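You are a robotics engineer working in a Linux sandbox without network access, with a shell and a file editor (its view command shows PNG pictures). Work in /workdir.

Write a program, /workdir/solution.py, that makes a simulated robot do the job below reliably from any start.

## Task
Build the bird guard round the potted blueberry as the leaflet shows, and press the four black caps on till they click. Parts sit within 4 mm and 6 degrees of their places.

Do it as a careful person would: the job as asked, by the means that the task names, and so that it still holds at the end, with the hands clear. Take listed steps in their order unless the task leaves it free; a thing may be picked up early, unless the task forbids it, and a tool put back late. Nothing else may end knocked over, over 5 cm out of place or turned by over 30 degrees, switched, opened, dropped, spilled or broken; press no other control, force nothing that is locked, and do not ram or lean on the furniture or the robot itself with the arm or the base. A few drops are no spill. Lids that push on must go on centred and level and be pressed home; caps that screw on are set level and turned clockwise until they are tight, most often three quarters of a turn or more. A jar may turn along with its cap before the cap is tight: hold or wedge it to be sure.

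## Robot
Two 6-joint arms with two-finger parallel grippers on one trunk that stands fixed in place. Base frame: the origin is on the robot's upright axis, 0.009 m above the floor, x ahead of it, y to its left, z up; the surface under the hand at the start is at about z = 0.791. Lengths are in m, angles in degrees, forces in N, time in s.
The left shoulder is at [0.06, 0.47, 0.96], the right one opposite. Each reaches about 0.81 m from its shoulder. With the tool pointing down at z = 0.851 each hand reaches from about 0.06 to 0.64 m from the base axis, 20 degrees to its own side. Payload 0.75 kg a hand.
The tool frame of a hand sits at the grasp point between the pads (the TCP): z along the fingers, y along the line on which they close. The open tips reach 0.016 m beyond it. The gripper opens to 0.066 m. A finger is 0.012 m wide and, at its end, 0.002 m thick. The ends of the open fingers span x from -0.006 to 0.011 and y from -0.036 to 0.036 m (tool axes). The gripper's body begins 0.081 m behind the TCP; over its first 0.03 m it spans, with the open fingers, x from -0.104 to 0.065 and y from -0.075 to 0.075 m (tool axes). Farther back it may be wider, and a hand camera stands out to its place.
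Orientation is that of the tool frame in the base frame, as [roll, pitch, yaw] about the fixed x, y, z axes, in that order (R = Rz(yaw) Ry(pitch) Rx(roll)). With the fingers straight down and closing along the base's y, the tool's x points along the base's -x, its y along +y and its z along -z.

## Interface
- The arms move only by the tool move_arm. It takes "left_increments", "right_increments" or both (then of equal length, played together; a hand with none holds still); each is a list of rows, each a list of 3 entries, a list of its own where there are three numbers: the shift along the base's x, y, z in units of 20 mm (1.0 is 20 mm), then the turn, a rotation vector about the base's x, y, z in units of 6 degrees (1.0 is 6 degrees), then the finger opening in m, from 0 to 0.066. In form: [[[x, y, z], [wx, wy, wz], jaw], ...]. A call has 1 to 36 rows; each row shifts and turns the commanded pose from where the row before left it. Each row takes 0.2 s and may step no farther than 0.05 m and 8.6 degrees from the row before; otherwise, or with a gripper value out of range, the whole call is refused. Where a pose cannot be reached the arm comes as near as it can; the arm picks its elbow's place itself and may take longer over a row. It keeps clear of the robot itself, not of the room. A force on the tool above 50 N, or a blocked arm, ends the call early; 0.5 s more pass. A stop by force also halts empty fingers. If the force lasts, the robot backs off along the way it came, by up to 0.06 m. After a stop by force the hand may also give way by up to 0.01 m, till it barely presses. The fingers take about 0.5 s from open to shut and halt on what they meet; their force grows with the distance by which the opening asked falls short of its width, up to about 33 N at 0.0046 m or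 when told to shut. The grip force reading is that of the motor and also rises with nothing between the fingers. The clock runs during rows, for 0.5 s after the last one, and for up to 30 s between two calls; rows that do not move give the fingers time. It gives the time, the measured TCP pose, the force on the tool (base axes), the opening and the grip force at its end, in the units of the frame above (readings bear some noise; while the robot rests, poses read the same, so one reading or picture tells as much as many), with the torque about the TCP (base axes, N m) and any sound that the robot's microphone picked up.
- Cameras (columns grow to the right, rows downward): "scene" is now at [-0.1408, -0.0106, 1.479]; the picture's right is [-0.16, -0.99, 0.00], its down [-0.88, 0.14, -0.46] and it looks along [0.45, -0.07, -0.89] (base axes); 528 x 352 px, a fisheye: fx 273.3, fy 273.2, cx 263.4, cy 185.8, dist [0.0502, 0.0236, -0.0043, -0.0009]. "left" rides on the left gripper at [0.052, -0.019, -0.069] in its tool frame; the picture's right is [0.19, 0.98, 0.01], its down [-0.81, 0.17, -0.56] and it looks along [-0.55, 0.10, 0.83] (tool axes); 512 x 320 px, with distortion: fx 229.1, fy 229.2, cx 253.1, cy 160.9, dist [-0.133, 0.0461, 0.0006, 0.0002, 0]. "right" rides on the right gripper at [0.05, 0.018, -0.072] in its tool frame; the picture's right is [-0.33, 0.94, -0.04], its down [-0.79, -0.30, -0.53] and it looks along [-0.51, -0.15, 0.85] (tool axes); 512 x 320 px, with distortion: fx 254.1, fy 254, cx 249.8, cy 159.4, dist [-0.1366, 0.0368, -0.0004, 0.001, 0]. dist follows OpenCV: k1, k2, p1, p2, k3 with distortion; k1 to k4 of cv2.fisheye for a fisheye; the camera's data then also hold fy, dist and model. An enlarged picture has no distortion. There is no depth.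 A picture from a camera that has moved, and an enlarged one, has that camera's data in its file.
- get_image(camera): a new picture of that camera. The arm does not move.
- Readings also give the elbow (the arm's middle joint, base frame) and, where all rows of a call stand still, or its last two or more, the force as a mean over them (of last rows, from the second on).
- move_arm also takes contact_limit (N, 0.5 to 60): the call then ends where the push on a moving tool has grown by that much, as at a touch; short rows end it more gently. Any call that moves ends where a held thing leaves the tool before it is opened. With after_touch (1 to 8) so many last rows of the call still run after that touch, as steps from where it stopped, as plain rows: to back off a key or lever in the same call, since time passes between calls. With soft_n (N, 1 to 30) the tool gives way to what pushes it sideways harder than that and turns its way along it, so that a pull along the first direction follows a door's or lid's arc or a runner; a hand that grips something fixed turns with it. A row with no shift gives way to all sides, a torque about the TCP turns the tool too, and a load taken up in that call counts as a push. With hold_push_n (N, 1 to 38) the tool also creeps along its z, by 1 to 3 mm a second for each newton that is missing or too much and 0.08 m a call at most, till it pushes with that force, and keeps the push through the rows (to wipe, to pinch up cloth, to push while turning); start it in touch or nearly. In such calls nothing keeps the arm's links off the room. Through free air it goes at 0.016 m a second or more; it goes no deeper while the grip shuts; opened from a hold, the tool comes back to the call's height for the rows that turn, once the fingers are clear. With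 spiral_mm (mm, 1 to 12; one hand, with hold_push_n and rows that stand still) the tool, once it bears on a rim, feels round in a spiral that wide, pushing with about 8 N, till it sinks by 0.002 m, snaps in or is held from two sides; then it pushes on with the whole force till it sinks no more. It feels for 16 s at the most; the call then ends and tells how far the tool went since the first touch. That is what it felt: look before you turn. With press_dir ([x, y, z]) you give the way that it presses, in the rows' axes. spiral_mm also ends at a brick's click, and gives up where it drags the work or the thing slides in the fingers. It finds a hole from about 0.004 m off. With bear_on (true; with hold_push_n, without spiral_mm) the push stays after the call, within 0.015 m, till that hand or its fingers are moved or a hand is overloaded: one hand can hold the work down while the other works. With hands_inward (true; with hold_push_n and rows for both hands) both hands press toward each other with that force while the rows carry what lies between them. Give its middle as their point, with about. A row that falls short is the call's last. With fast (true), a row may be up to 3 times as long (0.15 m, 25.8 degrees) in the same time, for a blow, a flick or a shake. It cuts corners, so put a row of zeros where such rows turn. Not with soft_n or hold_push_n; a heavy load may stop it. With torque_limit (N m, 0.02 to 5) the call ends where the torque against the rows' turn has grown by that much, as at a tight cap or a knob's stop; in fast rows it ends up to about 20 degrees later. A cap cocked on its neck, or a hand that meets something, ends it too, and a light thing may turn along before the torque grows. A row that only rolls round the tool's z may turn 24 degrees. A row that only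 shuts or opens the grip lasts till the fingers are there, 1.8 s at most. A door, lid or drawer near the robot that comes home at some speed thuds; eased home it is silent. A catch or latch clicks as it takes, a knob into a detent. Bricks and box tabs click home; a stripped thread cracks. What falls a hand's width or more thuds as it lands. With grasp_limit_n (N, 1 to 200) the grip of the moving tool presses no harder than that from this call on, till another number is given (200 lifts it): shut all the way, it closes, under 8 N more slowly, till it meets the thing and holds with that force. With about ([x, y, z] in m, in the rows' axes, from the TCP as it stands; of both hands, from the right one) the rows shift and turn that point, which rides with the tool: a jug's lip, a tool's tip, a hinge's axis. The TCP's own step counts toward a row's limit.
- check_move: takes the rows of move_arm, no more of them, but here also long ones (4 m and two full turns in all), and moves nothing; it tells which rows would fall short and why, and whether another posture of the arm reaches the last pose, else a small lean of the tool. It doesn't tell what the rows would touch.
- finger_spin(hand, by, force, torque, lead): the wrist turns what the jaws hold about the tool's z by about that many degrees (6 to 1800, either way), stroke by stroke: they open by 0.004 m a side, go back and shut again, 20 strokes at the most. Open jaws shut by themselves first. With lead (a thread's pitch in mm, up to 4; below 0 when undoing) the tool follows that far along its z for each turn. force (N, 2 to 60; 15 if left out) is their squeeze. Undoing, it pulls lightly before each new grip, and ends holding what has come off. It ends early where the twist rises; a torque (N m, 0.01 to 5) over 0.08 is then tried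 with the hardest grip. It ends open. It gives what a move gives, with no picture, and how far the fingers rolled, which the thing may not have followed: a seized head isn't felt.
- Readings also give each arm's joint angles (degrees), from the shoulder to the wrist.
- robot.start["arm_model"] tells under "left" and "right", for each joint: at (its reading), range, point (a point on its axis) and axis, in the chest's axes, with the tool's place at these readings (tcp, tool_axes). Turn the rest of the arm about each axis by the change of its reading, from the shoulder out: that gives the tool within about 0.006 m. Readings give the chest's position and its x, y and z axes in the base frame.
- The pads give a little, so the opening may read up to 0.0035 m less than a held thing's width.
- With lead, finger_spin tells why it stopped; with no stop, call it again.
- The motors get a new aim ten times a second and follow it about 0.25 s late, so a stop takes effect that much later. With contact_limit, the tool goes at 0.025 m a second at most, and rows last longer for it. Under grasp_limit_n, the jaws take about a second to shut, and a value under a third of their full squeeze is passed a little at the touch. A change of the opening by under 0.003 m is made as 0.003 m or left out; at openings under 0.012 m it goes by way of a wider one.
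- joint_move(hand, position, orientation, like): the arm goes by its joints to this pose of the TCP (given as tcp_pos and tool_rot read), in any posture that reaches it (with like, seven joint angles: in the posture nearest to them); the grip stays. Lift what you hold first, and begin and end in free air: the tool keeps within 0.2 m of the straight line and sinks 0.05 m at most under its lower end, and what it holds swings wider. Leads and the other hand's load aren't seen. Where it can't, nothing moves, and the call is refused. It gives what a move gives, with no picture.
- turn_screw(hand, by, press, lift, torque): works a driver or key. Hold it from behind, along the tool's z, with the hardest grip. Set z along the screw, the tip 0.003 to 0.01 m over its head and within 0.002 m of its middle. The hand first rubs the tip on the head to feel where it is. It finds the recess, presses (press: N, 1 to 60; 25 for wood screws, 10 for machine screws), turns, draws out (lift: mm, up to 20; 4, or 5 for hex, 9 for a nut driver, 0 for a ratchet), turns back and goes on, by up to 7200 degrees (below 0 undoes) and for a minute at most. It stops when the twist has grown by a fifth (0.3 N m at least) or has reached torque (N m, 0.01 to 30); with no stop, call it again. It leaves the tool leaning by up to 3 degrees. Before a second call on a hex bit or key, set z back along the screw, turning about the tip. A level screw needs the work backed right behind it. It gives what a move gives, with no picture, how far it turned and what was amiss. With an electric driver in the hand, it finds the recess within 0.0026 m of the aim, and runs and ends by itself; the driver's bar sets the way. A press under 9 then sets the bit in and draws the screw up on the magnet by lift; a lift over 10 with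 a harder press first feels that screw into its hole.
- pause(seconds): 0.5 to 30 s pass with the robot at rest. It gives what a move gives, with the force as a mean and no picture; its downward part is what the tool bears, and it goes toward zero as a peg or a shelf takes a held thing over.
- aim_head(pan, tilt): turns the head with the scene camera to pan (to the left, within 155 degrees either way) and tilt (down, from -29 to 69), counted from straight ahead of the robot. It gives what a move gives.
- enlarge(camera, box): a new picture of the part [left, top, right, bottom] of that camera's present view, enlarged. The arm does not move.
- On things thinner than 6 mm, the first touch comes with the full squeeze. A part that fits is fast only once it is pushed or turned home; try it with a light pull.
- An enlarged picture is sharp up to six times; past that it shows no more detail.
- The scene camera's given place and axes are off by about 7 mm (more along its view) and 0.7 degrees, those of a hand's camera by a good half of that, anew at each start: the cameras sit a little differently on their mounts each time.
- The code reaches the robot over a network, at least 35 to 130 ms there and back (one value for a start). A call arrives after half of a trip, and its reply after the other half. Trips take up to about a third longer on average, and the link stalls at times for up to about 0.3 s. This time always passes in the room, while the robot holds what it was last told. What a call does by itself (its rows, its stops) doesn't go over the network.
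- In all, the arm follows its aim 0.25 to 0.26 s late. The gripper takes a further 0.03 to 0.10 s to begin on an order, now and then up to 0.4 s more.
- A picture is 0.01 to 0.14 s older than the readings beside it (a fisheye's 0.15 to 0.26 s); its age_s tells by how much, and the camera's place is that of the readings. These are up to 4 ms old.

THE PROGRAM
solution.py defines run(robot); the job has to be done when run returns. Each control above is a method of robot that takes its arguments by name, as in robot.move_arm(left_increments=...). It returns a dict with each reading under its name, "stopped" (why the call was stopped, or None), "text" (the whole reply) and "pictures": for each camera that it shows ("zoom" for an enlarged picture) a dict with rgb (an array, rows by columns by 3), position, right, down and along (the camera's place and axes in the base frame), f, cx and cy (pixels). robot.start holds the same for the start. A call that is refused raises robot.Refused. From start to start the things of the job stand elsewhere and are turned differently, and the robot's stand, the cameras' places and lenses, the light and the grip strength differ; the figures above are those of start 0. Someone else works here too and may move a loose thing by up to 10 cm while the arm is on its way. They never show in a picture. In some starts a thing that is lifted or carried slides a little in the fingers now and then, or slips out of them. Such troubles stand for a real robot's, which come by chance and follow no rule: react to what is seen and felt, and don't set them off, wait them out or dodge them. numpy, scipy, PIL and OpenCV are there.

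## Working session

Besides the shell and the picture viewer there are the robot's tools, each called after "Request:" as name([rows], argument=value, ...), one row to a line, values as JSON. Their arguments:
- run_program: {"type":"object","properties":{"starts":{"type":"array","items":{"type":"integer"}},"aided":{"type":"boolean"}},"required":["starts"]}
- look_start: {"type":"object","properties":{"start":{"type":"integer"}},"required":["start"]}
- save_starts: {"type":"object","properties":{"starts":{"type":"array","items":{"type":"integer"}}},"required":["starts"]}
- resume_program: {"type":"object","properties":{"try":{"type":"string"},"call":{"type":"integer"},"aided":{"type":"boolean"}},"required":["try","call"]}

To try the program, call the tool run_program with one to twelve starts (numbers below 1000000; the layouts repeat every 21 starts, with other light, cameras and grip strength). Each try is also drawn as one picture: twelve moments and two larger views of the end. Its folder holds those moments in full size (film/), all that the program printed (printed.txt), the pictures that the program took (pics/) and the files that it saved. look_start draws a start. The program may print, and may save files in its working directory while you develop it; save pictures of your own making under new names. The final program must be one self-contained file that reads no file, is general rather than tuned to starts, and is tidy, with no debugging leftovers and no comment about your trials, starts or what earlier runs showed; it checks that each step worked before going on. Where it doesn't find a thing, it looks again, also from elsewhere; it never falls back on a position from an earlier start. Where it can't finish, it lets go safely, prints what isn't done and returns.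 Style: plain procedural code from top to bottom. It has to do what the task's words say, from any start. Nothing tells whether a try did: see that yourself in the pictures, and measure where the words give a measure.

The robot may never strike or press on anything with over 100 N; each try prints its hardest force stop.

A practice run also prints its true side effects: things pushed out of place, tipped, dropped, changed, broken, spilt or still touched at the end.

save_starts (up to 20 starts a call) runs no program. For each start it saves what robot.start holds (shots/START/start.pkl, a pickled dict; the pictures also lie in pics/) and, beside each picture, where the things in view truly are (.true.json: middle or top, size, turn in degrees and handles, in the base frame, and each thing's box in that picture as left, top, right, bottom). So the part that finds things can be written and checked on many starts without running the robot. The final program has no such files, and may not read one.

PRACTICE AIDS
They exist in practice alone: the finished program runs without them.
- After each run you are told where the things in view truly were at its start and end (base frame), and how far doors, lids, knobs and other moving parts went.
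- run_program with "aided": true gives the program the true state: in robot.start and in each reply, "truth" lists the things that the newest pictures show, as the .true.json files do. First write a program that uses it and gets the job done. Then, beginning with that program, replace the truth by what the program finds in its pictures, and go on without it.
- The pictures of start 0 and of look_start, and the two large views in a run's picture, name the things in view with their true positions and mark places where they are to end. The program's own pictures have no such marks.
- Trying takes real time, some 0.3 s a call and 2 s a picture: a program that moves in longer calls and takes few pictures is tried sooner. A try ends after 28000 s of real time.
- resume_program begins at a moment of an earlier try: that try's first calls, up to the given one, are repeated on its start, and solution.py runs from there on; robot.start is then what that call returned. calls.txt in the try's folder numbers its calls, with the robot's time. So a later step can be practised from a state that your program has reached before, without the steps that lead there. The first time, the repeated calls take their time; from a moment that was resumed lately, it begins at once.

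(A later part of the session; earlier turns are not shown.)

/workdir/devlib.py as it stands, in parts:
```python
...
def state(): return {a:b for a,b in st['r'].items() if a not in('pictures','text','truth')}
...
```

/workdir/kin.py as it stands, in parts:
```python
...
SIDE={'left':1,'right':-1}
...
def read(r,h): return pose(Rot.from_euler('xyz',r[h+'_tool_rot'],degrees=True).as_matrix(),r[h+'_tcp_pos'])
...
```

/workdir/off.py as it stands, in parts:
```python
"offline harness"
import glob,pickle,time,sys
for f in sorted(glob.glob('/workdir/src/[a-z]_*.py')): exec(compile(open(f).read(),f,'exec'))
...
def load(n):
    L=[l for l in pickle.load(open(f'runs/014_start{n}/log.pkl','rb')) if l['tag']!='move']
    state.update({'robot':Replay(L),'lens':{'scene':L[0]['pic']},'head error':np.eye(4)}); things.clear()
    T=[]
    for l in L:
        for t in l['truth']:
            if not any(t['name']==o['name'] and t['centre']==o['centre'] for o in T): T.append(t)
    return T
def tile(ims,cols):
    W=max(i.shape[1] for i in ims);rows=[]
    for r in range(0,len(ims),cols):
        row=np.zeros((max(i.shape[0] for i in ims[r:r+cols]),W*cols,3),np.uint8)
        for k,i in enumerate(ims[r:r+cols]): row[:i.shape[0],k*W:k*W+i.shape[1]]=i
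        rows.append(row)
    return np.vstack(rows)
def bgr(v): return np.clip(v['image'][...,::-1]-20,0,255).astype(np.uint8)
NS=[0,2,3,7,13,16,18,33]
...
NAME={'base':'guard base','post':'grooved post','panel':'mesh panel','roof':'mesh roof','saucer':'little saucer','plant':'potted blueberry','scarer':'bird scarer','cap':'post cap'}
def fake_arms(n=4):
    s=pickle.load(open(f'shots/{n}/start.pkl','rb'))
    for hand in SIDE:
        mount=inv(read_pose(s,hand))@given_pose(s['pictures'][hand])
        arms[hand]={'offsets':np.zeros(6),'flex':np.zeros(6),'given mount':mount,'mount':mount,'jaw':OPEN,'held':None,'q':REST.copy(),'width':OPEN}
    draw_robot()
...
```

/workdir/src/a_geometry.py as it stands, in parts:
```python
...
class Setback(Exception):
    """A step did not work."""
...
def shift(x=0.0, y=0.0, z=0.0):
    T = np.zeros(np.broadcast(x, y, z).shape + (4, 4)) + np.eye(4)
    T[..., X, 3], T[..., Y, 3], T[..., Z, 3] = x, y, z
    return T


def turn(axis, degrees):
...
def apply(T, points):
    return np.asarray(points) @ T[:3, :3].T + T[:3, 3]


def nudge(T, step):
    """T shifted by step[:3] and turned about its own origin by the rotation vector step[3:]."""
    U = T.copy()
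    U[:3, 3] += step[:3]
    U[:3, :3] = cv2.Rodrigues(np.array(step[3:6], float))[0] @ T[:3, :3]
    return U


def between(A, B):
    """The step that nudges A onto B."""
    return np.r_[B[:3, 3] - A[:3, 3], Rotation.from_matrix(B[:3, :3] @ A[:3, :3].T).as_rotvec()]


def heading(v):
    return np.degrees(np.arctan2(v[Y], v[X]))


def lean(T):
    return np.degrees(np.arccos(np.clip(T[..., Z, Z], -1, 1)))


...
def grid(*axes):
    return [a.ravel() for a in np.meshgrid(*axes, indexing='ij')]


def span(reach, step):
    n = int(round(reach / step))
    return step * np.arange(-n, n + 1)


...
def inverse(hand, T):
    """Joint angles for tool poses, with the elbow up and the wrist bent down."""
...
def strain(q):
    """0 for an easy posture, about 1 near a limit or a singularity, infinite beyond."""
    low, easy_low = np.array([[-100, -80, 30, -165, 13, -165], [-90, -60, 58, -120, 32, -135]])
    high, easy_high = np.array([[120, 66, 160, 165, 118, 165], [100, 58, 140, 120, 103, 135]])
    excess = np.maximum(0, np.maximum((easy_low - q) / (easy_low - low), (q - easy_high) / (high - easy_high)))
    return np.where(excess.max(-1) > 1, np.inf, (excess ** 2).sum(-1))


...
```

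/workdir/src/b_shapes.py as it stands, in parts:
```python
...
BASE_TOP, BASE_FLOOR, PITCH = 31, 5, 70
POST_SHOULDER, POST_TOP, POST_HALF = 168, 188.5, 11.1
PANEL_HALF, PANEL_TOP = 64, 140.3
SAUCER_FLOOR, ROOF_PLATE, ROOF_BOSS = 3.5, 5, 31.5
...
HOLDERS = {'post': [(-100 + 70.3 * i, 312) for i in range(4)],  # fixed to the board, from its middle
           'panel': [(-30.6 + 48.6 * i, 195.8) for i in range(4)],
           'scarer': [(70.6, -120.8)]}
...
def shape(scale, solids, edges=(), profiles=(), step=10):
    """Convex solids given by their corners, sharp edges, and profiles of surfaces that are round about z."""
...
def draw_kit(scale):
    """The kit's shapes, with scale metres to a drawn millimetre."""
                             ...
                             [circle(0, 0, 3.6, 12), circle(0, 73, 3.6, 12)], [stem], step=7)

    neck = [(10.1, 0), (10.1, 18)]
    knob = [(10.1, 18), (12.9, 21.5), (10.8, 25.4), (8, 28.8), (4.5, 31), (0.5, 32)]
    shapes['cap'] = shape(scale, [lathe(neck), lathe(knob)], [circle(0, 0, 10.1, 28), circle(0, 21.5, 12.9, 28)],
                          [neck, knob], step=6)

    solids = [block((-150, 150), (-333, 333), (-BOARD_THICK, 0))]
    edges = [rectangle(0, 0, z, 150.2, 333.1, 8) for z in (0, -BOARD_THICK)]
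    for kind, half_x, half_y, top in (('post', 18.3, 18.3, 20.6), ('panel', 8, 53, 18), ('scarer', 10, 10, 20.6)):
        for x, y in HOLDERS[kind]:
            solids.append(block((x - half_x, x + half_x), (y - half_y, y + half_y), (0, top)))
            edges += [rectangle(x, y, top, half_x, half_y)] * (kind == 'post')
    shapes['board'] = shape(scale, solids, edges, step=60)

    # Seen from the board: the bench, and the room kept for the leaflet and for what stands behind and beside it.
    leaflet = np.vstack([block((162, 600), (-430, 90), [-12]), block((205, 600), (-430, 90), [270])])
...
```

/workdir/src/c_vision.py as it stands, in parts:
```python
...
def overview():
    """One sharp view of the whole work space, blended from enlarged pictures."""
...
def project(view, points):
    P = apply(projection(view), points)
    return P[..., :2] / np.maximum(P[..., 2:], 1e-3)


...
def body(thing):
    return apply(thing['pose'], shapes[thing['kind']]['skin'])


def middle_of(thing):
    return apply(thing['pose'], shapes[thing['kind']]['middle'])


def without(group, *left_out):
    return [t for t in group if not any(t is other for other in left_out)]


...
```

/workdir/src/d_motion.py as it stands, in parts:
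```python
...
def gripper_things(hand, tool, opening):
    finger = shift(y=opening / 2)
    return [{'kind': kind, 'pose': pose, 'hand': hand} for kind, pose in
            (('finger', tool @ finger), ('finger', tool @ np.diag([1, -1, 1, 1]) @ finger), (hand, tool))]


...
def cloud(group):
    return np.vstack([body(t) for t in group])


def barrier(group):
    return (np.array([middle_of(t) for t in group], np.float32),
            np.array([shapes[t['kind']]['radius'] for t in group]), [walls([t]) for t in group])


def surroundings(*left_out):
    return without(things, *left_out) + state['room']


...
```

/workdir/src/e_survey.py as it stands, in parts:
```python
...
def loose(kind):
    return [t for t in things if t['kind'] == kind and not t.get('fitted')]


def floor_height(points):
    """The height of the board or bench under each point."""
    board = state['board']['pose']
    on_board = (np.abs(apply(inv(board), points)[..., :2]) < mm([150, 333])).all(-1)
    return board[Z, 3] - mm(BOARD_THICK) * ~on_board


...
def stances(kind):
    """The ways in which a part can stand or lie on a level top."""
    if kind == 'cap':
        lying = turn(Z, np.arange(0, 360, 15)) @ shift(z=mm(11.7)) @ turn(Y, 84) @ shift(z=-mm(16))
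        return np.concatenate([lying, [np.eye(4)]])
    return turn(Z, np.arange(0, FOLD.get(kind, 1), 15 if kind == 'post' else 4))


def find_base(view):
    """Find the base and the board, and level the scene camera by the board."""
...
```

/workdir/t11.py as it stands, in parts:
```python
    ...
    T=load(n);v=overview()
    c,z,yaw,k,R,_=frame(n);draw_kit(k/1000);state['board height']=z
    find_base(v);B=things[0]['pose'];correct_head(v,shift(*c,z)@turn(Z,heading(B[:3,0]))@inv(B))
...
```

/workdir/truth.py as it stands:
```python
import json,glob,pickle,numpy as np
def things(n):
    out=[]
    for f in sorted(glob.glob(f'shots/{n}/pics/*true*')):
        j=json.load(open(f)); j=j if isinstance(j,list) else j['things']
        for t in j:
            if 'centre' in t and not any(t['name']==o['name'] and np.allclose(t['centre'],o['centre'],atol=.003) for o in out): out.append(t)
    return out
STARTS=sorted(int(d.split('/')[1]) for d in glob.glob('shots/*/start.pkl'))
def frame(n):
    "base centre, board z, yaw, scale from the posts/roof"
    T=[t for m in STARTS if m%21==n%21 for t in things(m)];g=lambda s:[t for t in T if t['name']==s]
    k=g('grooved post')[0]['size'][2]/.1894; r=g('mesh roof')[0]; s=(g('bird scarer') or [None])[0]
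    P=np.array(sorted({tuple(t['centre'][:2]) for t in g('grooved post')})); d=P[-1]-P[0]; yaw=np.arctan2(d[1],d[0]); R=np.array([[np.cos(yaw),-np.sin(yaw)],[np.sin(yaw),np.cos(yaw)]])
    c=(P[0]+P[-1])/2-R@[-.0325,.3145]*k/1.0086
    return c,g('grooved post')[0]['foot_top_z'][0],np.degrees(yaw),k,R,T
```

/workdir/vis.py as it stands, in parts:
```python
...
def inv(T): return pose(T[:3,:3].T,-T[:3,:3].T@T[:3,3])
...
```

View /workdir/v/a.png

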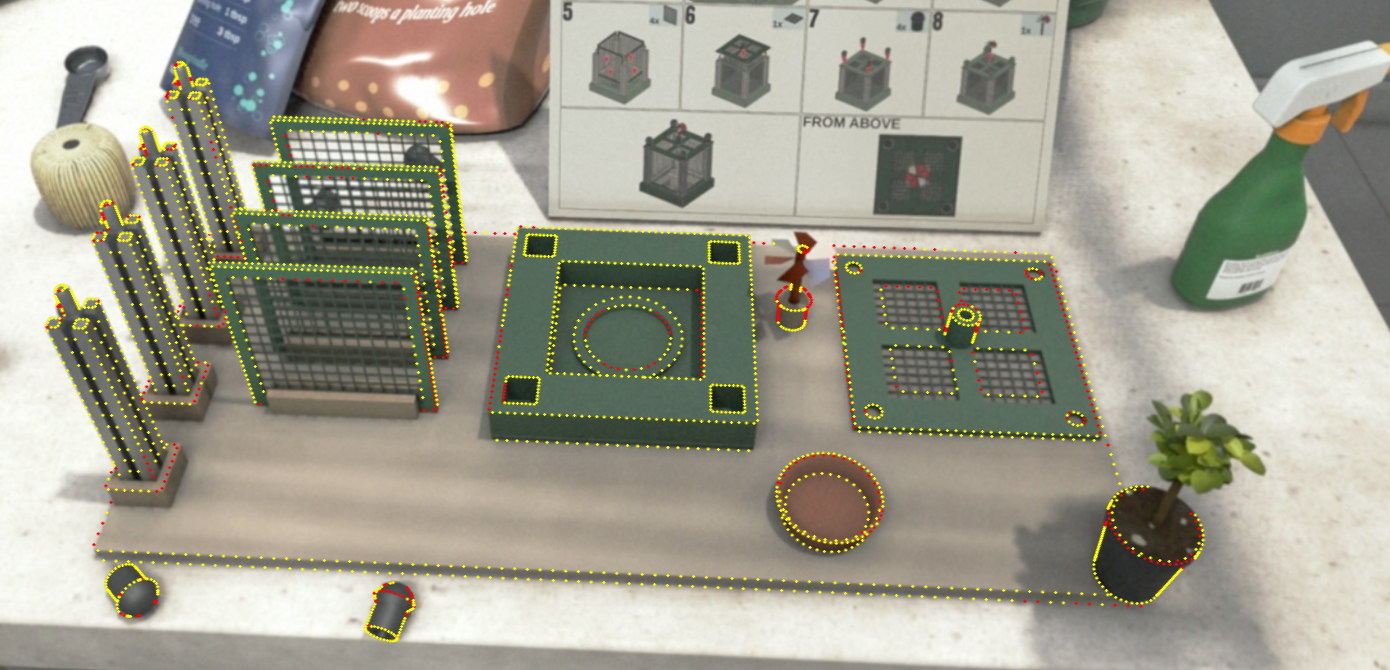

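```bash
cd /workdir && sed -i 's/rectangle(0, 0, z, 150.2, 333.1, 8)/rectangle(0, 0, z, 149.6, 331.8, 8)/' src/b_shapes.py && cat > src/f_plan.py <<'EOF'
# ---------------------------------------------------------------- choosing grips

# In mm: the jaws' opening round a part, its width between them, and how far it sinks into its seat.
OPENING = {'base': 52, 'saucer': 13, 'plant': 68, 'post': 40, 'panel': 17, 'roof': 38, 'cap': 37, 'scarer': 62}
WIDTH = {'base': 35.5, 'saucer': 2, 'plant': 53.8, 'post': 22.2, 'panel': 3.8, 'roof': 20.4, 'cap': 25.5, 'scarer': 47}
DEPTH = {'base': 0, 'saucer': 26, 'plant': 23, 'post': 26, 'panel': 163, 'roof': 21, 'cap': 16, 'scarer': 27}
DETOUR = 1.5  # the cost of a hand-over or of putting a part down on the way
HOPELESS = 8


def pointing(tilt, bearing=0):
    """The tool, tilted from straight down toward that bearing."""
    return turn(Z, bearing) @ turn(Y, 180 - np.asarray(tilt))


def grips(kind):
    """Tool poses in the part's frame, each with a cost."""
    if kind == 'base':
        tilt, side = grid((0, 15, 30, 45), (-1, 1))
        return shift(0, side * mm(72), mm(30)) @ pointing(tilt), tilt / 200
    if kind == 'saucer':
        tilt, side = grid((0, 12, 24, 35, 45), (-1, 1))
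        return shift(0, side * mm(32), mm(13.5)) @ turn(X, -15 * side) @ pointing(tilt) @ shift(-0.003, 0, -0.01), \
            (tilt / 50) ** 2
    if kind == 'plant':
        tilt = np.arange(44, 70, 4)
        return shift(z=mm(53)) @ pointing(tilt), 0 * tilt
    if kind == 'post':
        tilt, height = grid((25, 35, 45, 55, 65, 75), (75, 100, 125, 155))
        return shift(z=mm(height)) @ pointing(tilt), height / 400
    if kind == 'panel':
        tilt, offset = grid(np.arange(15, 90, 10), (-36, -18, 0, 18, 36, 56))
        return shift(0, -mm(offset), mm(PANEL_TOP - 4)) @ pointing(tilt, 90), (offset / 90) ** 2
    if kind == 'roof':
        tilt, bearing = grid((10, 20, 30, 38, 45, 50), np.arange(0, 90, 15))
        return shift(z=mm(21)) @ pointing(tilt, bearing) @ shift(-0.003, 0, -0.005), (tilt / 80) ** 2
    if kind == 'scarer':
        tilt = np.arange(20, 75, 8)
        return shift(z=mm(66)) @ pointing(tilt) @ shift(-0.003, 0, -0.002), 0 * tilt
    tilt = np.arange(15, 170, 10)
    across = shift(z=mm(21)) @ pointing(tilt)
    lengthwise = shift(z=mm(16)) @ turn(X, [90, -90])
    return np.concatenate([across, lengthwise]) @ shift(-0.003, 0, -0.008), np.r_[((tilt - 40) / 110) ** 2, 1.5, 1.5]


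def twins(kind, pose):
    """The poses that a part's symmetry makes the same."""
    if kind not in FOLD and lean(pose) > 20:
        pose = pose @ turn(Z, heading(pose[Z]))
    return pose @ turn(Z, np.arange(0, 360, FOLD.get(kind, 10)))


def drawn_back(kind, tool):
    """Where the open hand is clear of the part."""
    return shift(z=0.03) @ tool @ shift(z=-0.02) if kind == 'panel' else tool @ shift(z=-0.05)


def effort(hand, kind, tools, lift):
    """The strain of reaching these tool poses, and of lifting from them."""
    q = np.array([inverse(hand, T) for T in
                  (drawn_back(kind, tools), tools, shift(z=lift / 2) @ tools, shift(z=lift) @ tools)])
    return strain(q).max(0) + (np.abs(np.diff(q, axis=0)).max((0, -1)) / 40) ** 4


def clearance(moving, points, obstacles):
    return min(gap(cloud(moving), obstacles, 0.02), gap(points, barrier(moving), 0.02))


def crowding(hand, kind, pose, grip, lift, points, obstacles):
    """The cost of how near the hand comes to things as it takes a part from this pose, or leaves it there."""
    tool, part = pose @ grip, [{'kind': kind, 'pose': pose}]
    fingers = palm = 0.02
    for T in tool, nudge(tool, between(tool, drawn_back(kind, tool)) / 2), drawn_back(kind, tool), \
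            shift(z=min(lift, 0.04) / 2) @ tool, shift(z=min(lift, 0.04)) @ tool:
        moving = gripper_things(hand, T, min(mm(OPENING[kind]), OPEN))
        if T is tool:
            palm = 0.004 + clearance(moving[2:], cloud(part), barrier(part))
        fingers = min(fingers, clearance(moving[:2], points, obstacles))
        palm = min(palm, clearance(moving[2:], points, obstacles))
        if fingers < 0.0005 or palm < 0.004:
            return np.inf
    return max(0, 1 - fingers / 0.007) ** 2 + 2 * max(0, 1 - palm / 0.016) ** 2


def cheapest(hand, part, choice, stops, limit=HOPELESS + 4):
    """The best grip of a choice for a trip. A stop offers poses for the part, their lifts and their costs.

    Gives the cost, the grip's number and a pose for each stop."""
    kind, (grip, costs) = part['kind'], choice
    tables = []
    for poses, lifts, extra in stops:
        tools = poses @ grip[:, None]
        tables.append(np.full(tools.shape[:2], np.inf))
        sound = (tools[..., Z, Z] < 0.1) & (np.abs(tools[..., Z, Y]) < 0.4)
        tables[-1][sound] = effort(hand, kind, tools[sound], np.broadcast_to(lifts, sound.shape)[sound])
        tables[-1] += extra
    points, obstacles, checked = cloud(without(things, part)), barrier(surroundings(part)), set()
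    while True:
        totals = costs + sum(table.min(1) for table in tables)
        g = totals.argmin()
        if totals[g] > limit or len(checked) > 600:
            return np.inf, g, None
        picks = [(k, g, table[g].argmin()) for k, table in enumerate(tables)]
        if checked.issuperset(picks):
            return totals[g], g, [stops[k][0][s] for k, _, s in picks]
        k, _, s = min(set(picks) - checked)
        checked.add((k, g, s))
        poses, lifts, _ = stops[k]
        tables[k][g, s] += crowding(hand, kind, poses[s], grip[g], np.broadcast_to(lifts, len(poses))[s],
                                    points, obstacles)


def seat_stop(kind, seat):
    """A panel may be let go a little above its seat, where the posts leave the hand no room."""
    poses = twins(kind, seat)
    number, early = grid(range(len(poses)), (0, 0.01, 0.02, 0.03, 0.04) if kind == 'panel' else [0])
    return shift(z=early) @ poses[number], mm(DEPTH[kind]) + 0.012 - early, early / 0.03


def seat_effort(kind, seat):
    """For each hand, and each grip, the strain of bringing the part to its seat."""
    grip, costs = grips(kind)
    tools = twins(kind, seat) @ grip[:, None]
    return {hand: costs + effort(hand, kind, tools, mm(DEPTH[kind]) + 0.012).min(1) for hand in SIDE}


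def hand_over_plans(hand, part, seat, choice, fetch):
    """Ways to pass the part in the air to the other hand, which takes it from the opposite side."""
    kind, taker = part['kind'], OTHER[hand]
    second, second_costs = grips(kind)
    x, y, z, yaw = grid((0.22, 0.28, 0.34), span(0.08, 0.08), (0.1, 0.16), np.arange(0, 360, 90))
    meetings = shift(x, y, z + state['board height']) @ turn(Z, yaw)
    opening = mm(OPENING[kind])
    givers = [gripper_things(hand, grip, opening) for grip in choice[0]]
    for _ in range(5):
        onward, g, _ = cheapest(taker, part, (second, second_costs), [seat_stop(kind, seat)], HOPELESS / 2)
        if onward == np.inf:
            onward, g, _ = cheapest(taker, part, (second, second_costs), [(meetings, 0, HOPELESS / 2)])
        second_costs[g] = np.inf
        grip = turn(Z, 180) @ second[g]
        other = gripper_things(taker, grip, opening)
        room = np.array([clearance(giver, cloud(other), barrier(other)) for giver in givers])
        costs = choice[1] + np.where(room < 0.005, np.inf, (1 - room / 0.02) ** 2)
        cost, g, poses = cheapest(hand, part, (choice[0], costs),
                                  fetch + [(meetings, 0, effort(taker, kind, meetings @ grip, 0))])
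        yield {'cost': cost + onward + DETOUR, 'way': 'hand over', 'hand': hand, 'grip': choice[0][g], 'poses': poses,
               'next grip': grip}


def free_spots(part):
    """Places on the board before the base where there is room to put the part down."""
    x, y = grid((-115, -85), span(240, 60))
    spots = apply(state['board']['pose'], mm(np.c_[x, y, 0 * x]))
    obstacles = barrier(without(things, part, state['board']))
    room = np.array([gap(spot[None] + [0, 0, 0.01], obstacles, 0.1) for spot in spots])
    return spots[room > min(0.05, 0.9 * room.max())]


def put_down_plan(hand, part, seat, choice, fetch):
    """A way to put the part down so that it can be taken up with a better grip, or by the other hand."""
    kind, grip = part['kind'], grips(part['kind'])[0]
    poses = np.array([twins(kind, shift(*spot) @ stance) for spot in free_spots(part) for stance in stances(kind)[::2]])
    onward = np.full(len(poses), np.inf)
    for taker, seating in seat_effort(kind, seat).items():
        tools = poses[:, :, None] @ grip
        sound = (tools[..., Z, Z] < -0.55) & (np.abs(tools[..., Z, Y]) < (0.05 if kind == 'cap' else 0.4))
        costs = np.full(sound.shape, np.inf)
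        costs[sound] = strain(inverse(taker, tools[sound]))
        onward = np.minimum(onward, (costs + np.minimum(seating, HOPELESS / 2)).min((1, 2)))
    stop = poses.reshape(-1, 4, 4), 0.03, np.repeat(onward, poses.shape[1])
    cost, g, poses = cheapest(hand, part, choice, fetch + [stop])
    return {'cost': cost + DETOUR, 'way': 'put down', 'hand': hand, 'grip': choice[0][g], 'poses': poses}


def holder(part):
    return next((hand for hand, arm in arms.items() if arm['held'] is part), None)


def plan(parts, seat):
    """The best next trip for one of these parts toward the seat."""
    plans, trips = [], []
    for part in parts:
        kind, hand = part['kind'], holder(part)
        if hand:
            trips.append((hand, part, seat, (arms[hand]['grip'][None], np.zeros(1)), []))
        else:
            trips += [(hand, part, seat, grips(kind), [(twins(kind, part['pose']), 0.035, 0)]) for hand in SIDE]
    trips = [trip for trip in trips if not trip[4] or cheapest(*trip[:2], *trip[3:])[0] < np.inf]
    for hand, part, _, choice, fetch in trips:
        cost, g, poses = cheapest(hand, part, choice, fetch + [seat_stop(part['kind'], seat)])
        plans.append({'cost': cost, 'way': 'seat', 'hand': hand, 'grip': choice[0][g], 'poses': poses, 'part': part})
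    if plans and min(p['cost'] for p in plans) > DETOUR + 0.7:
        for trip in trips:
            detours = hand_over_plans(*trip) if trip[1]['kind'] in ('post', 'panel') else [put_down_plan(*trip)]
            plans += [dict(p, part=trip[1]) for p in detours]
    if not plans or min(p['cost'] for p in plans) == np.inf:
        raise Setback(f"no hand can take the {parts[0]['kind']} to its place")
    return min(plans, key=lambda p: p['cost'])


def seats():
    """Each part's pose on the base in the leaflet's order, the far ones first."""
    corners = [(PITCH, PITCH), (PITCH, -PITCH), (-PITCH, -PITCH), (-PITCH, PITCH)]
    roof = BASE_FLOOR + POST_SHOULDER
    order = [('saucer', 0, 0, BASE_FLOOR, 0), ('plant', 0, 0, BASE_FLOOR + SAUCER_FLOOR, 0)]
    order += [('post', x, y, BASE_FLOOR, 0) for x, y in corners]
    order += [('panel', PITCH, 0, BASE_TOP, yaw) for yaw in (0, -90, 90, 180)]
    order += [('roof', 0, 0, roof, 0)] + [('cap', x, y, roof + ROOF_PLATE, 0) for x, y in corners]
    order += [('scarer', 0, 0, roof + ROOF_PLATE, 0)]
    return [(kind, turn(Z, yaw) @ shift(*mm([x, y, z]))) for kind, x, y, z, yaw in order]


def best_stand():
    """The pose near its present one in which the arms best reach all round the base."""
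    base = things[0]
    obstacles = barrier(without(things, base, state['board']))
    x, y, yaw = grid(span(0.03, 0.015)[:3], span(0.03, 0.015), span(24, 8))
    best = np.inf, base['pose']
    for pose, distance, angle in zip(shift(x, y) @ base['pose'] @ turn(Z, yaw), np.hypot(x, y), np.abs(yaw)):
        moved = distance + angle > 0
        if distance < 0.035 and (not moved or gap(body({'kind': 'base', 'pose': pose}), obstacles) > 0.012):
            cost = 0.4 * moved + 5 * distance + angle / 100
            for kind, seat in seats():
                if kind in ('panel', 'roof', 'cap', 'saucer') and cost < best[0]:
                    cost += min(HOPELESS, *(costs.min() for costs in seat_effort(kind, pose @ seat).values()))
            best = min(best, (cost, pose), key=lambda pair: pair[0])
    return best[1]
EOF
cat >> off.py <<'EOF'
def world(n):
    "things from the truth of layout n"
    c,z,yaw,k,R,T=frame(n);draw_kit(k/1000);state['board height']=z
    B=shift(*c,z)@turn(Z,yaw);state['board']={'kind':'board','pose':B@shift(-mm(37.5))}
    things[:]=[{'kind':'base','pose':B,'fitted':True},state['board']]
    state['room'] = [{'kind': 'stand', 'pose': np.eye(4)}, {'kind': 'bench', 'pose': state['board']['pose']}]
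    for kind in HOLDERS:
        for x,y in HOLDERS[kind]: things.append({'kind':kind,'pose':state['board']['pose']@shift(mm(x),mm(y))})
    for kind in('saucer','plant','roof','cap'):
        seen=[]
        for t in T:
            if t['name']==NAME[kind] and not any(np.linalg.norm(np.subtract(t['centre'],s)[:2])<.012 for s in seen) and len(seen)<COUNT.get(kind,1):
                seen.append(t['centre']);p=np.array(t['centre']);P=shift(p[0],p[1],floor_height(p))
                things.append({'kind':kind,'pose':P@(stances('cap')[chance.integers(24)] if kind=='cap' else turn(Z,yaw))})
def gs(T): return 't%.0f h%.0f'%(180-lean(T),heading(T[:3,2]))
EOF
cat > t12.py <<'EOF'
exec(open('off.py').read())
fake_arms()
for n in map(int,sys.argv[1:]):
    world(n);t0=time.time();B=things[0]['pose'];P=best_stand();d=between(B,P)
    print('==',n,B[:3,3],'yaw %.0f'%heading(B[:3,0]),'move',d[:2]*1000,'%.0f'%np.degrees(d[5]),'%.1fs'%(time.time()-t0))
    things[0]['pose']=P;s=''
    for kind,seat in seats():
        parts=loose(kind);t0=time.time();s+=(' | ' if s.count(kind) else '\n '+kind+' ') if kind in COUNT or kind in('roof',) else ' '+kind+' '
        if not parts: continue
        parts=parts[:1]
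        for hop in range(4):
            try: p=plan(parts,P@seat)
            except Setback as e: s+='FAIL';break
            part,h=p['part'],p['hand'];parts=[part]
            s+='%s%s%.1f(%s>%s) '%(h[0].upper(),p['way'][0],p['cost'],gs(p['poses'][0]@p['grip']) if len(p['poses'])>1 else '',gs(p['poses'][-1]@p['grip'])) if '-v' in os.environ.get('V','') else '%s%s%.1f '%(h[0].upper(),p['way'][0],p['cost'])
            arms[h]['held']=None;part['pose']=p['poses'][-1]
            if p['way']=='seat':
                if kind=='panel': s+='d%d'%round((p['poses'][-1][2,3]-(P@seat)[2,3])*1000)
                if kind=='post': s+='z%d'%round(p['grip'][2,3]*1000)
                s+='t%.0f'%(180-lean(p['grip']));break
            if p['way']=='hand over': arms[OTHER[h]].update(held=part,grip=p['next grip'])
        for a in arms.values(): a['held']=None
        parts[0].update(pose=P@seat,fitted=True)
        if time.time()-t0>3: s+=' %.0fs'%(time.time()-t0)
    print(s)
EOF
sed -i 's/^import glob,pickle,time,sys/import glob,pickle,time,sys,os/' off.py; python3 t12.py 0 4 2; ls shots
```

```text
== 0 [ 0.54 -0.02  0.8 ] yaw 4 move [-30. -15.] 16 0.2s
 saucer Rs0.4 t15 plant Rs0.2 t56
 post Ls0.4 z156t45 | Lh2.1 Rs0.0 z156t45 | Ls0.7 z156t55 | Ls0.3 z126t35
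 panel Ls1.4 d30t75 | Lh2.3 Rs0.6 d10t45 | Ls2.2 d30t85 | Ls0.9 d20t55
 roof Rs0.4 t38
 cap FAIL | FAIL | Lp3.2 Lp2.1 Lp2.1 Lp2.1  4s | Ls1.0 t75 scarer Rs0.0 t60
== 4 [0.53 0.03 0.81] yaw 0 move [-30.  15.] 8 0.2s
 saucer Rs1.1 t28 plant Rs0.1 t56
 post Ls0.4 z156t45 | Lh2.5 Rs0.3 z156t55 | Ls0.4 z156t45 | Ls0.3 z101t45
 panel Ls1.5 d30t75 | Lh2.6 Rs0.9 d20t55 | Ls0.8 d20t55 | Ls0.8 d10t45
 roof Rs1.0 t45
 cap FAIL | FAIL | Lp4.0 Ls0.3 t85 | FAIL scarer Rs0.0 t68
== 2 [ 0.45 -0.13  0.81] yaw 1 move [0. 0.] 0 0.2s
 saucer Rs0.4 t19 plant Rs0.4 t56
 post Rs0.5 z159t55 | Lh2.1 Rs0.0 z159t45 | Lh2.1 Rs0.0 z77t55 | Ls0.4 z159t45
 panel Lh2.8 Rs1.1 d20t65 | Rs0.6 d0t45 | Rs1.9 d20t55 | Ls1.4 d30t75
 roof Rs0.0 t10
 cap Ls0.9 t95 | FAIL | Rs0.6 t55 | FAIL scarer Rs0.0 t52
0
1
12
13
14
15
16
18
19
2
21
22
23
24
25
27
3
30
33
34
35
36
37
39
4
40
42
43
44
45
46
48
49
5
6
7
9
```

```bash
cd /workdir && python3 - <<'EOF'
s=open('src/f_plan.py').read()
a=s.index("    tool, part = pose @ grip, [");b=s.index("        fingers = min(fingers")
s=s[:a]+'''    tool, part = pose @ grip, [{'kind': kind, 'pose': pose}]
    back, up = drawn_back(kind, tool), min(lift, 0.04)
    wide, shut = min(mm(OPENING[kind]), OPEN), mm(WIDTH[kind])
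    fingers, palm = 0.02, 0.004 + clearance(gripper_things(hand, tool, shut)[2:], cloud(part), barrier(part))
    for T, opening in ((tool, shut), (tool, wide), (nudge(tool, between(tool, back) / 2), wide), (back, wide),
                       (shift(z=up / 2) @ tool, shut), (shift(z=up) @ tool, shut)):
        moving = gripper_things(hand, T, opening)
'''+s[b:]
s=s.replace("@ pointing(tilt, 90), (offset / 90) ** 2","@ pointing(tilt, 90) @ shift(-0.002, 0, -0.005), \\\n            (offset / 90) ** 2").replace("PANEL_TOP - 4)","PANEL_TOP - 5)")
s=s.replace("@ shift(-0.003, 0, -0.008), np.r_","@ shift(-0.004, 0, -0.01), np.r_")
open('src/f_plan.py','w').write(s)
EOF
V=-v python3 t12.py 0 4 2 | grep -e cap -e == -e panel
```

```text
== 0 [ 0.54 -0.02  0.8 ] yaw 4 move [-30. -15.] 16 0.2s
 panel Ls1.9(t65 h-86>t65 h-70) d40t65 | Lh2.2(t75 h-86>t75 h-90) Rs0.4(>t45 h20) d0t45 | Lh3.0(t35 h-86>t35 h-90) Rs1.4(>t65 h20) d40t65 | Ls1.1(t55 h-86>t55 h-70) d30t55
 cap FAIL | FAIL | Ls0.9(t13 h47>t75 h-30) t75 | Ls0.9(t10 h175>t85 h10) t85 scarer Rs0.0(t60 h84>t60 h80) t60
== 4 [0.53 0.03 0.81] yaw 0 move [-30.  15.] 8 0.2s
 panel Ls2.2(t65 h-90>t65 h-82) d40t65 | Lh3.0(t35 h-90>t35 h-90) Rs1.4(>t65 h8) d40t65 | Ls1.0(t45 h-90>t45 h8) d10t45 | Ls0.9(t45 h-90>t45 h-82) d10t45
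 cap Lp3.5(t6 h105>t6 h-0) Ls0.2(t1 h-0>t85 h-92) t85 | FAIL | Lp2.9(t41 h15>t41 h30) Ls0.2(t9 h-150>t75 h-2) t75 | FAIL scarer Rs0.0(t68 h90>t68 h28) t68
== 2 [ 0.45 -0.13  0.81] yaw 1 move [0. 0.] 0 0.2s
 panel Lh3.0(t35 h-89>t35 h-90) Rs1.4(>t65 h91) d40t65 | Rs0.3(t45 h91>t45 h1) d0t45 | Rs1.7(t55 h91>t55 h1) d20t55 | Ls1.7(t65 h-89>t65 h-89) d40t65
 cap Ls0.5(t10 h145>t85 h-79) t85 | FAIL | Rs0.4(t29 h45>t55 h-39) t55 | FAIL scarer Rs0.0(t52 h81>t52 h71) t52
```

```bash
cd /workdir && cat > t13.py <<'EOF'
exec(open('off.py').read())
fake_arms()
for n in map(int,sys.argv[1:]):
    world(n);P=best_stand();things[0]['pose']=P;T=frame(n)[5]
    for kind,seat in seats():
        if kind not in('cap','scarer'): loose(kind)[0].update(pose=P@seat,fitted=True)
    for part in loose('cap'):
        p=middle_of(part);u=min((t for t in T if t['name']=='post cap'),key=lambda t:np.linalg.norm(p-t['centre']));s=''
        for st in stances('cap')[:24]:
            part['pose']=shift(p[0],p[1],floor_height(p))@st
            c=min(cheapest(h,part,grips('cap'),[(twins('cap',part['pose']),.035,0)])[0] for h in SIDE)
            s+='-' if c==np.inf else str(int(c))
        if '-' in s: print(n,p.round(3),(apply(inv(state['board']['pose']),p)/state['scale']).round()[:2],'yaw',u['yaw'],u['tilt'],s)
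EOF
python3 t13.py 0 1 2 3 4 5 6 7 9 12 13 14 15 16 18 19
```

```text
0 [0.39 0.06 0.81] [-103.   83.] yaw -99.0 84 11-200001100002-1111--11
0 [0.33 0.32 0.8 ] [-143.  350.] yaw -55.0 84 111-00000022111---10---2
1 [0.29 0.04 0.81] [-168.   49.] yaw -142.0 84 01---1112-000000-1112---
1 [0.68 0.15 0.81] [216. 124.] yaw -180.0 84 --23----12----322---11--
2 [0.32 0.23 0.81] [-87. 351.] yaw -45.0 84 12-000001221112--100--21
2 [0.24 0.09 0.81] [-169.  220.] yaw -121.0 83 00--11111000000001111--0
3 [0.34 0.11 0.8 ] [-168.  155.] yaw -148.0 61 0013211122000000-1111222
4 [0.46 0.41 0.81] [-31. 380.] yaw -64.0 84 000000011111-1000---3211
4 [0.43 0.39 0.81] [-57. 360.] yaw 175.0 84 1-1000---221220000002211
4 [0.71 0.32 0.81] [219. 291.] yaw 172.0 84 11122222400-101223221011
6 [0.63 0.3  0.81] [164. 341.] yaw -133.0 84 0000001222--100002111100
6 [0.63 0.21 0.81] [162. 256.] yaw -163.0 84 0----------------------0
7 [0.63 0.27 0.81] [171. 263.] yaw -69.0 84 000122222-1-00-222110000
7 [0.69 0.19 0.81] [236. 187.] yaw -91.0 84 1-32223--1--1---2223-110
12 [0.28 0.03 0.82] [-168.   99.] yaw -156.0 0 011-1111-000000011112210
13 [0.67 0.06 0.81] [192. 165.] yaw -4.0 84 ------------------------
14 [0.68 0.13 0.82] [173. 233.] yaw 103.0 84 ----------------223----2
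18 [0.61 0.08 0.82] [168. 163.] yaw 72.0 84 1----3-----------22---11
19 [0.63 0.29 0.82] [173. 278.] yaw 59.0 84 00001012211-001222110000
```

```bash
cd /workdir && python3 - <<'EOF'
exec(open('off.py').read())
fake_arms()
import collections
for n in [0,1,2,3,4,5,6,7,9,12,13,14,15,16,18,19]:
    world(n);T=frame(n)[5];seen=set();s=''
    for t in T:
        if t['name'] not in NAME.values() and t['name'] not in seen and t['name']!='guard board':
            seen.add(t['name']);p=apply(inv(state['board']['pose']),t['centre'])/state['scale']
            if p[0]>100 and -200<p[1]<520 and p[0]<420: s+=' %s(%d,%d %s y%d)'%(t['name'].split()[-1][:7],p[0],p[1],'x'.join('%d'%(a/state['scale']) for a in t['size']),t['yaw']-heading(things[0]['pose'][:3,0]))
    print(n,s)
EOF
```

```text
0 
1 
2 
3 
4 
5 
6 
7 
9 
12 
13 
14 
15 
16 
18 
19 
```

```bash
cd /workdir && cat > t14.py <<'EOF'
exec(open('off.py').read())
fake_arms();ims=[]
for n in NS:
    T=load(n);v=overview()
    c,z,yaw,k,R,_=frame(n);draw_kit(k/1000);state['board height']=z
    find_base(v);P=state['board']['pose']
    x,y=np.meshgrid(np.arange(400,90,-1.),np.arange(420,-40,-1.),indexing='ij')
    im=cv2.remap(bgr(v),np.float32(project(v,apply(P,mm(np.dstack([x,y,0*x-12]))))),None,cv2.INTER_LINEAR)
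    cv2.polylines(im,[np.int32([[460,400-162],[420-90,400-162],[420-90,400-280],[0,400-280]])],False,(0,0,255));cv2.putText(im,str(n),(5,20),0,.7,(255,0,0),2)
    ims.append(im)
cv2.imwrite('v/a.png',cv2.resize(tile(ims,4),None,fx=.8,fy=.8,interpolation=cv2.INTER_AREA))
EOF
python3 t14.py
```

```text
(no output)
```

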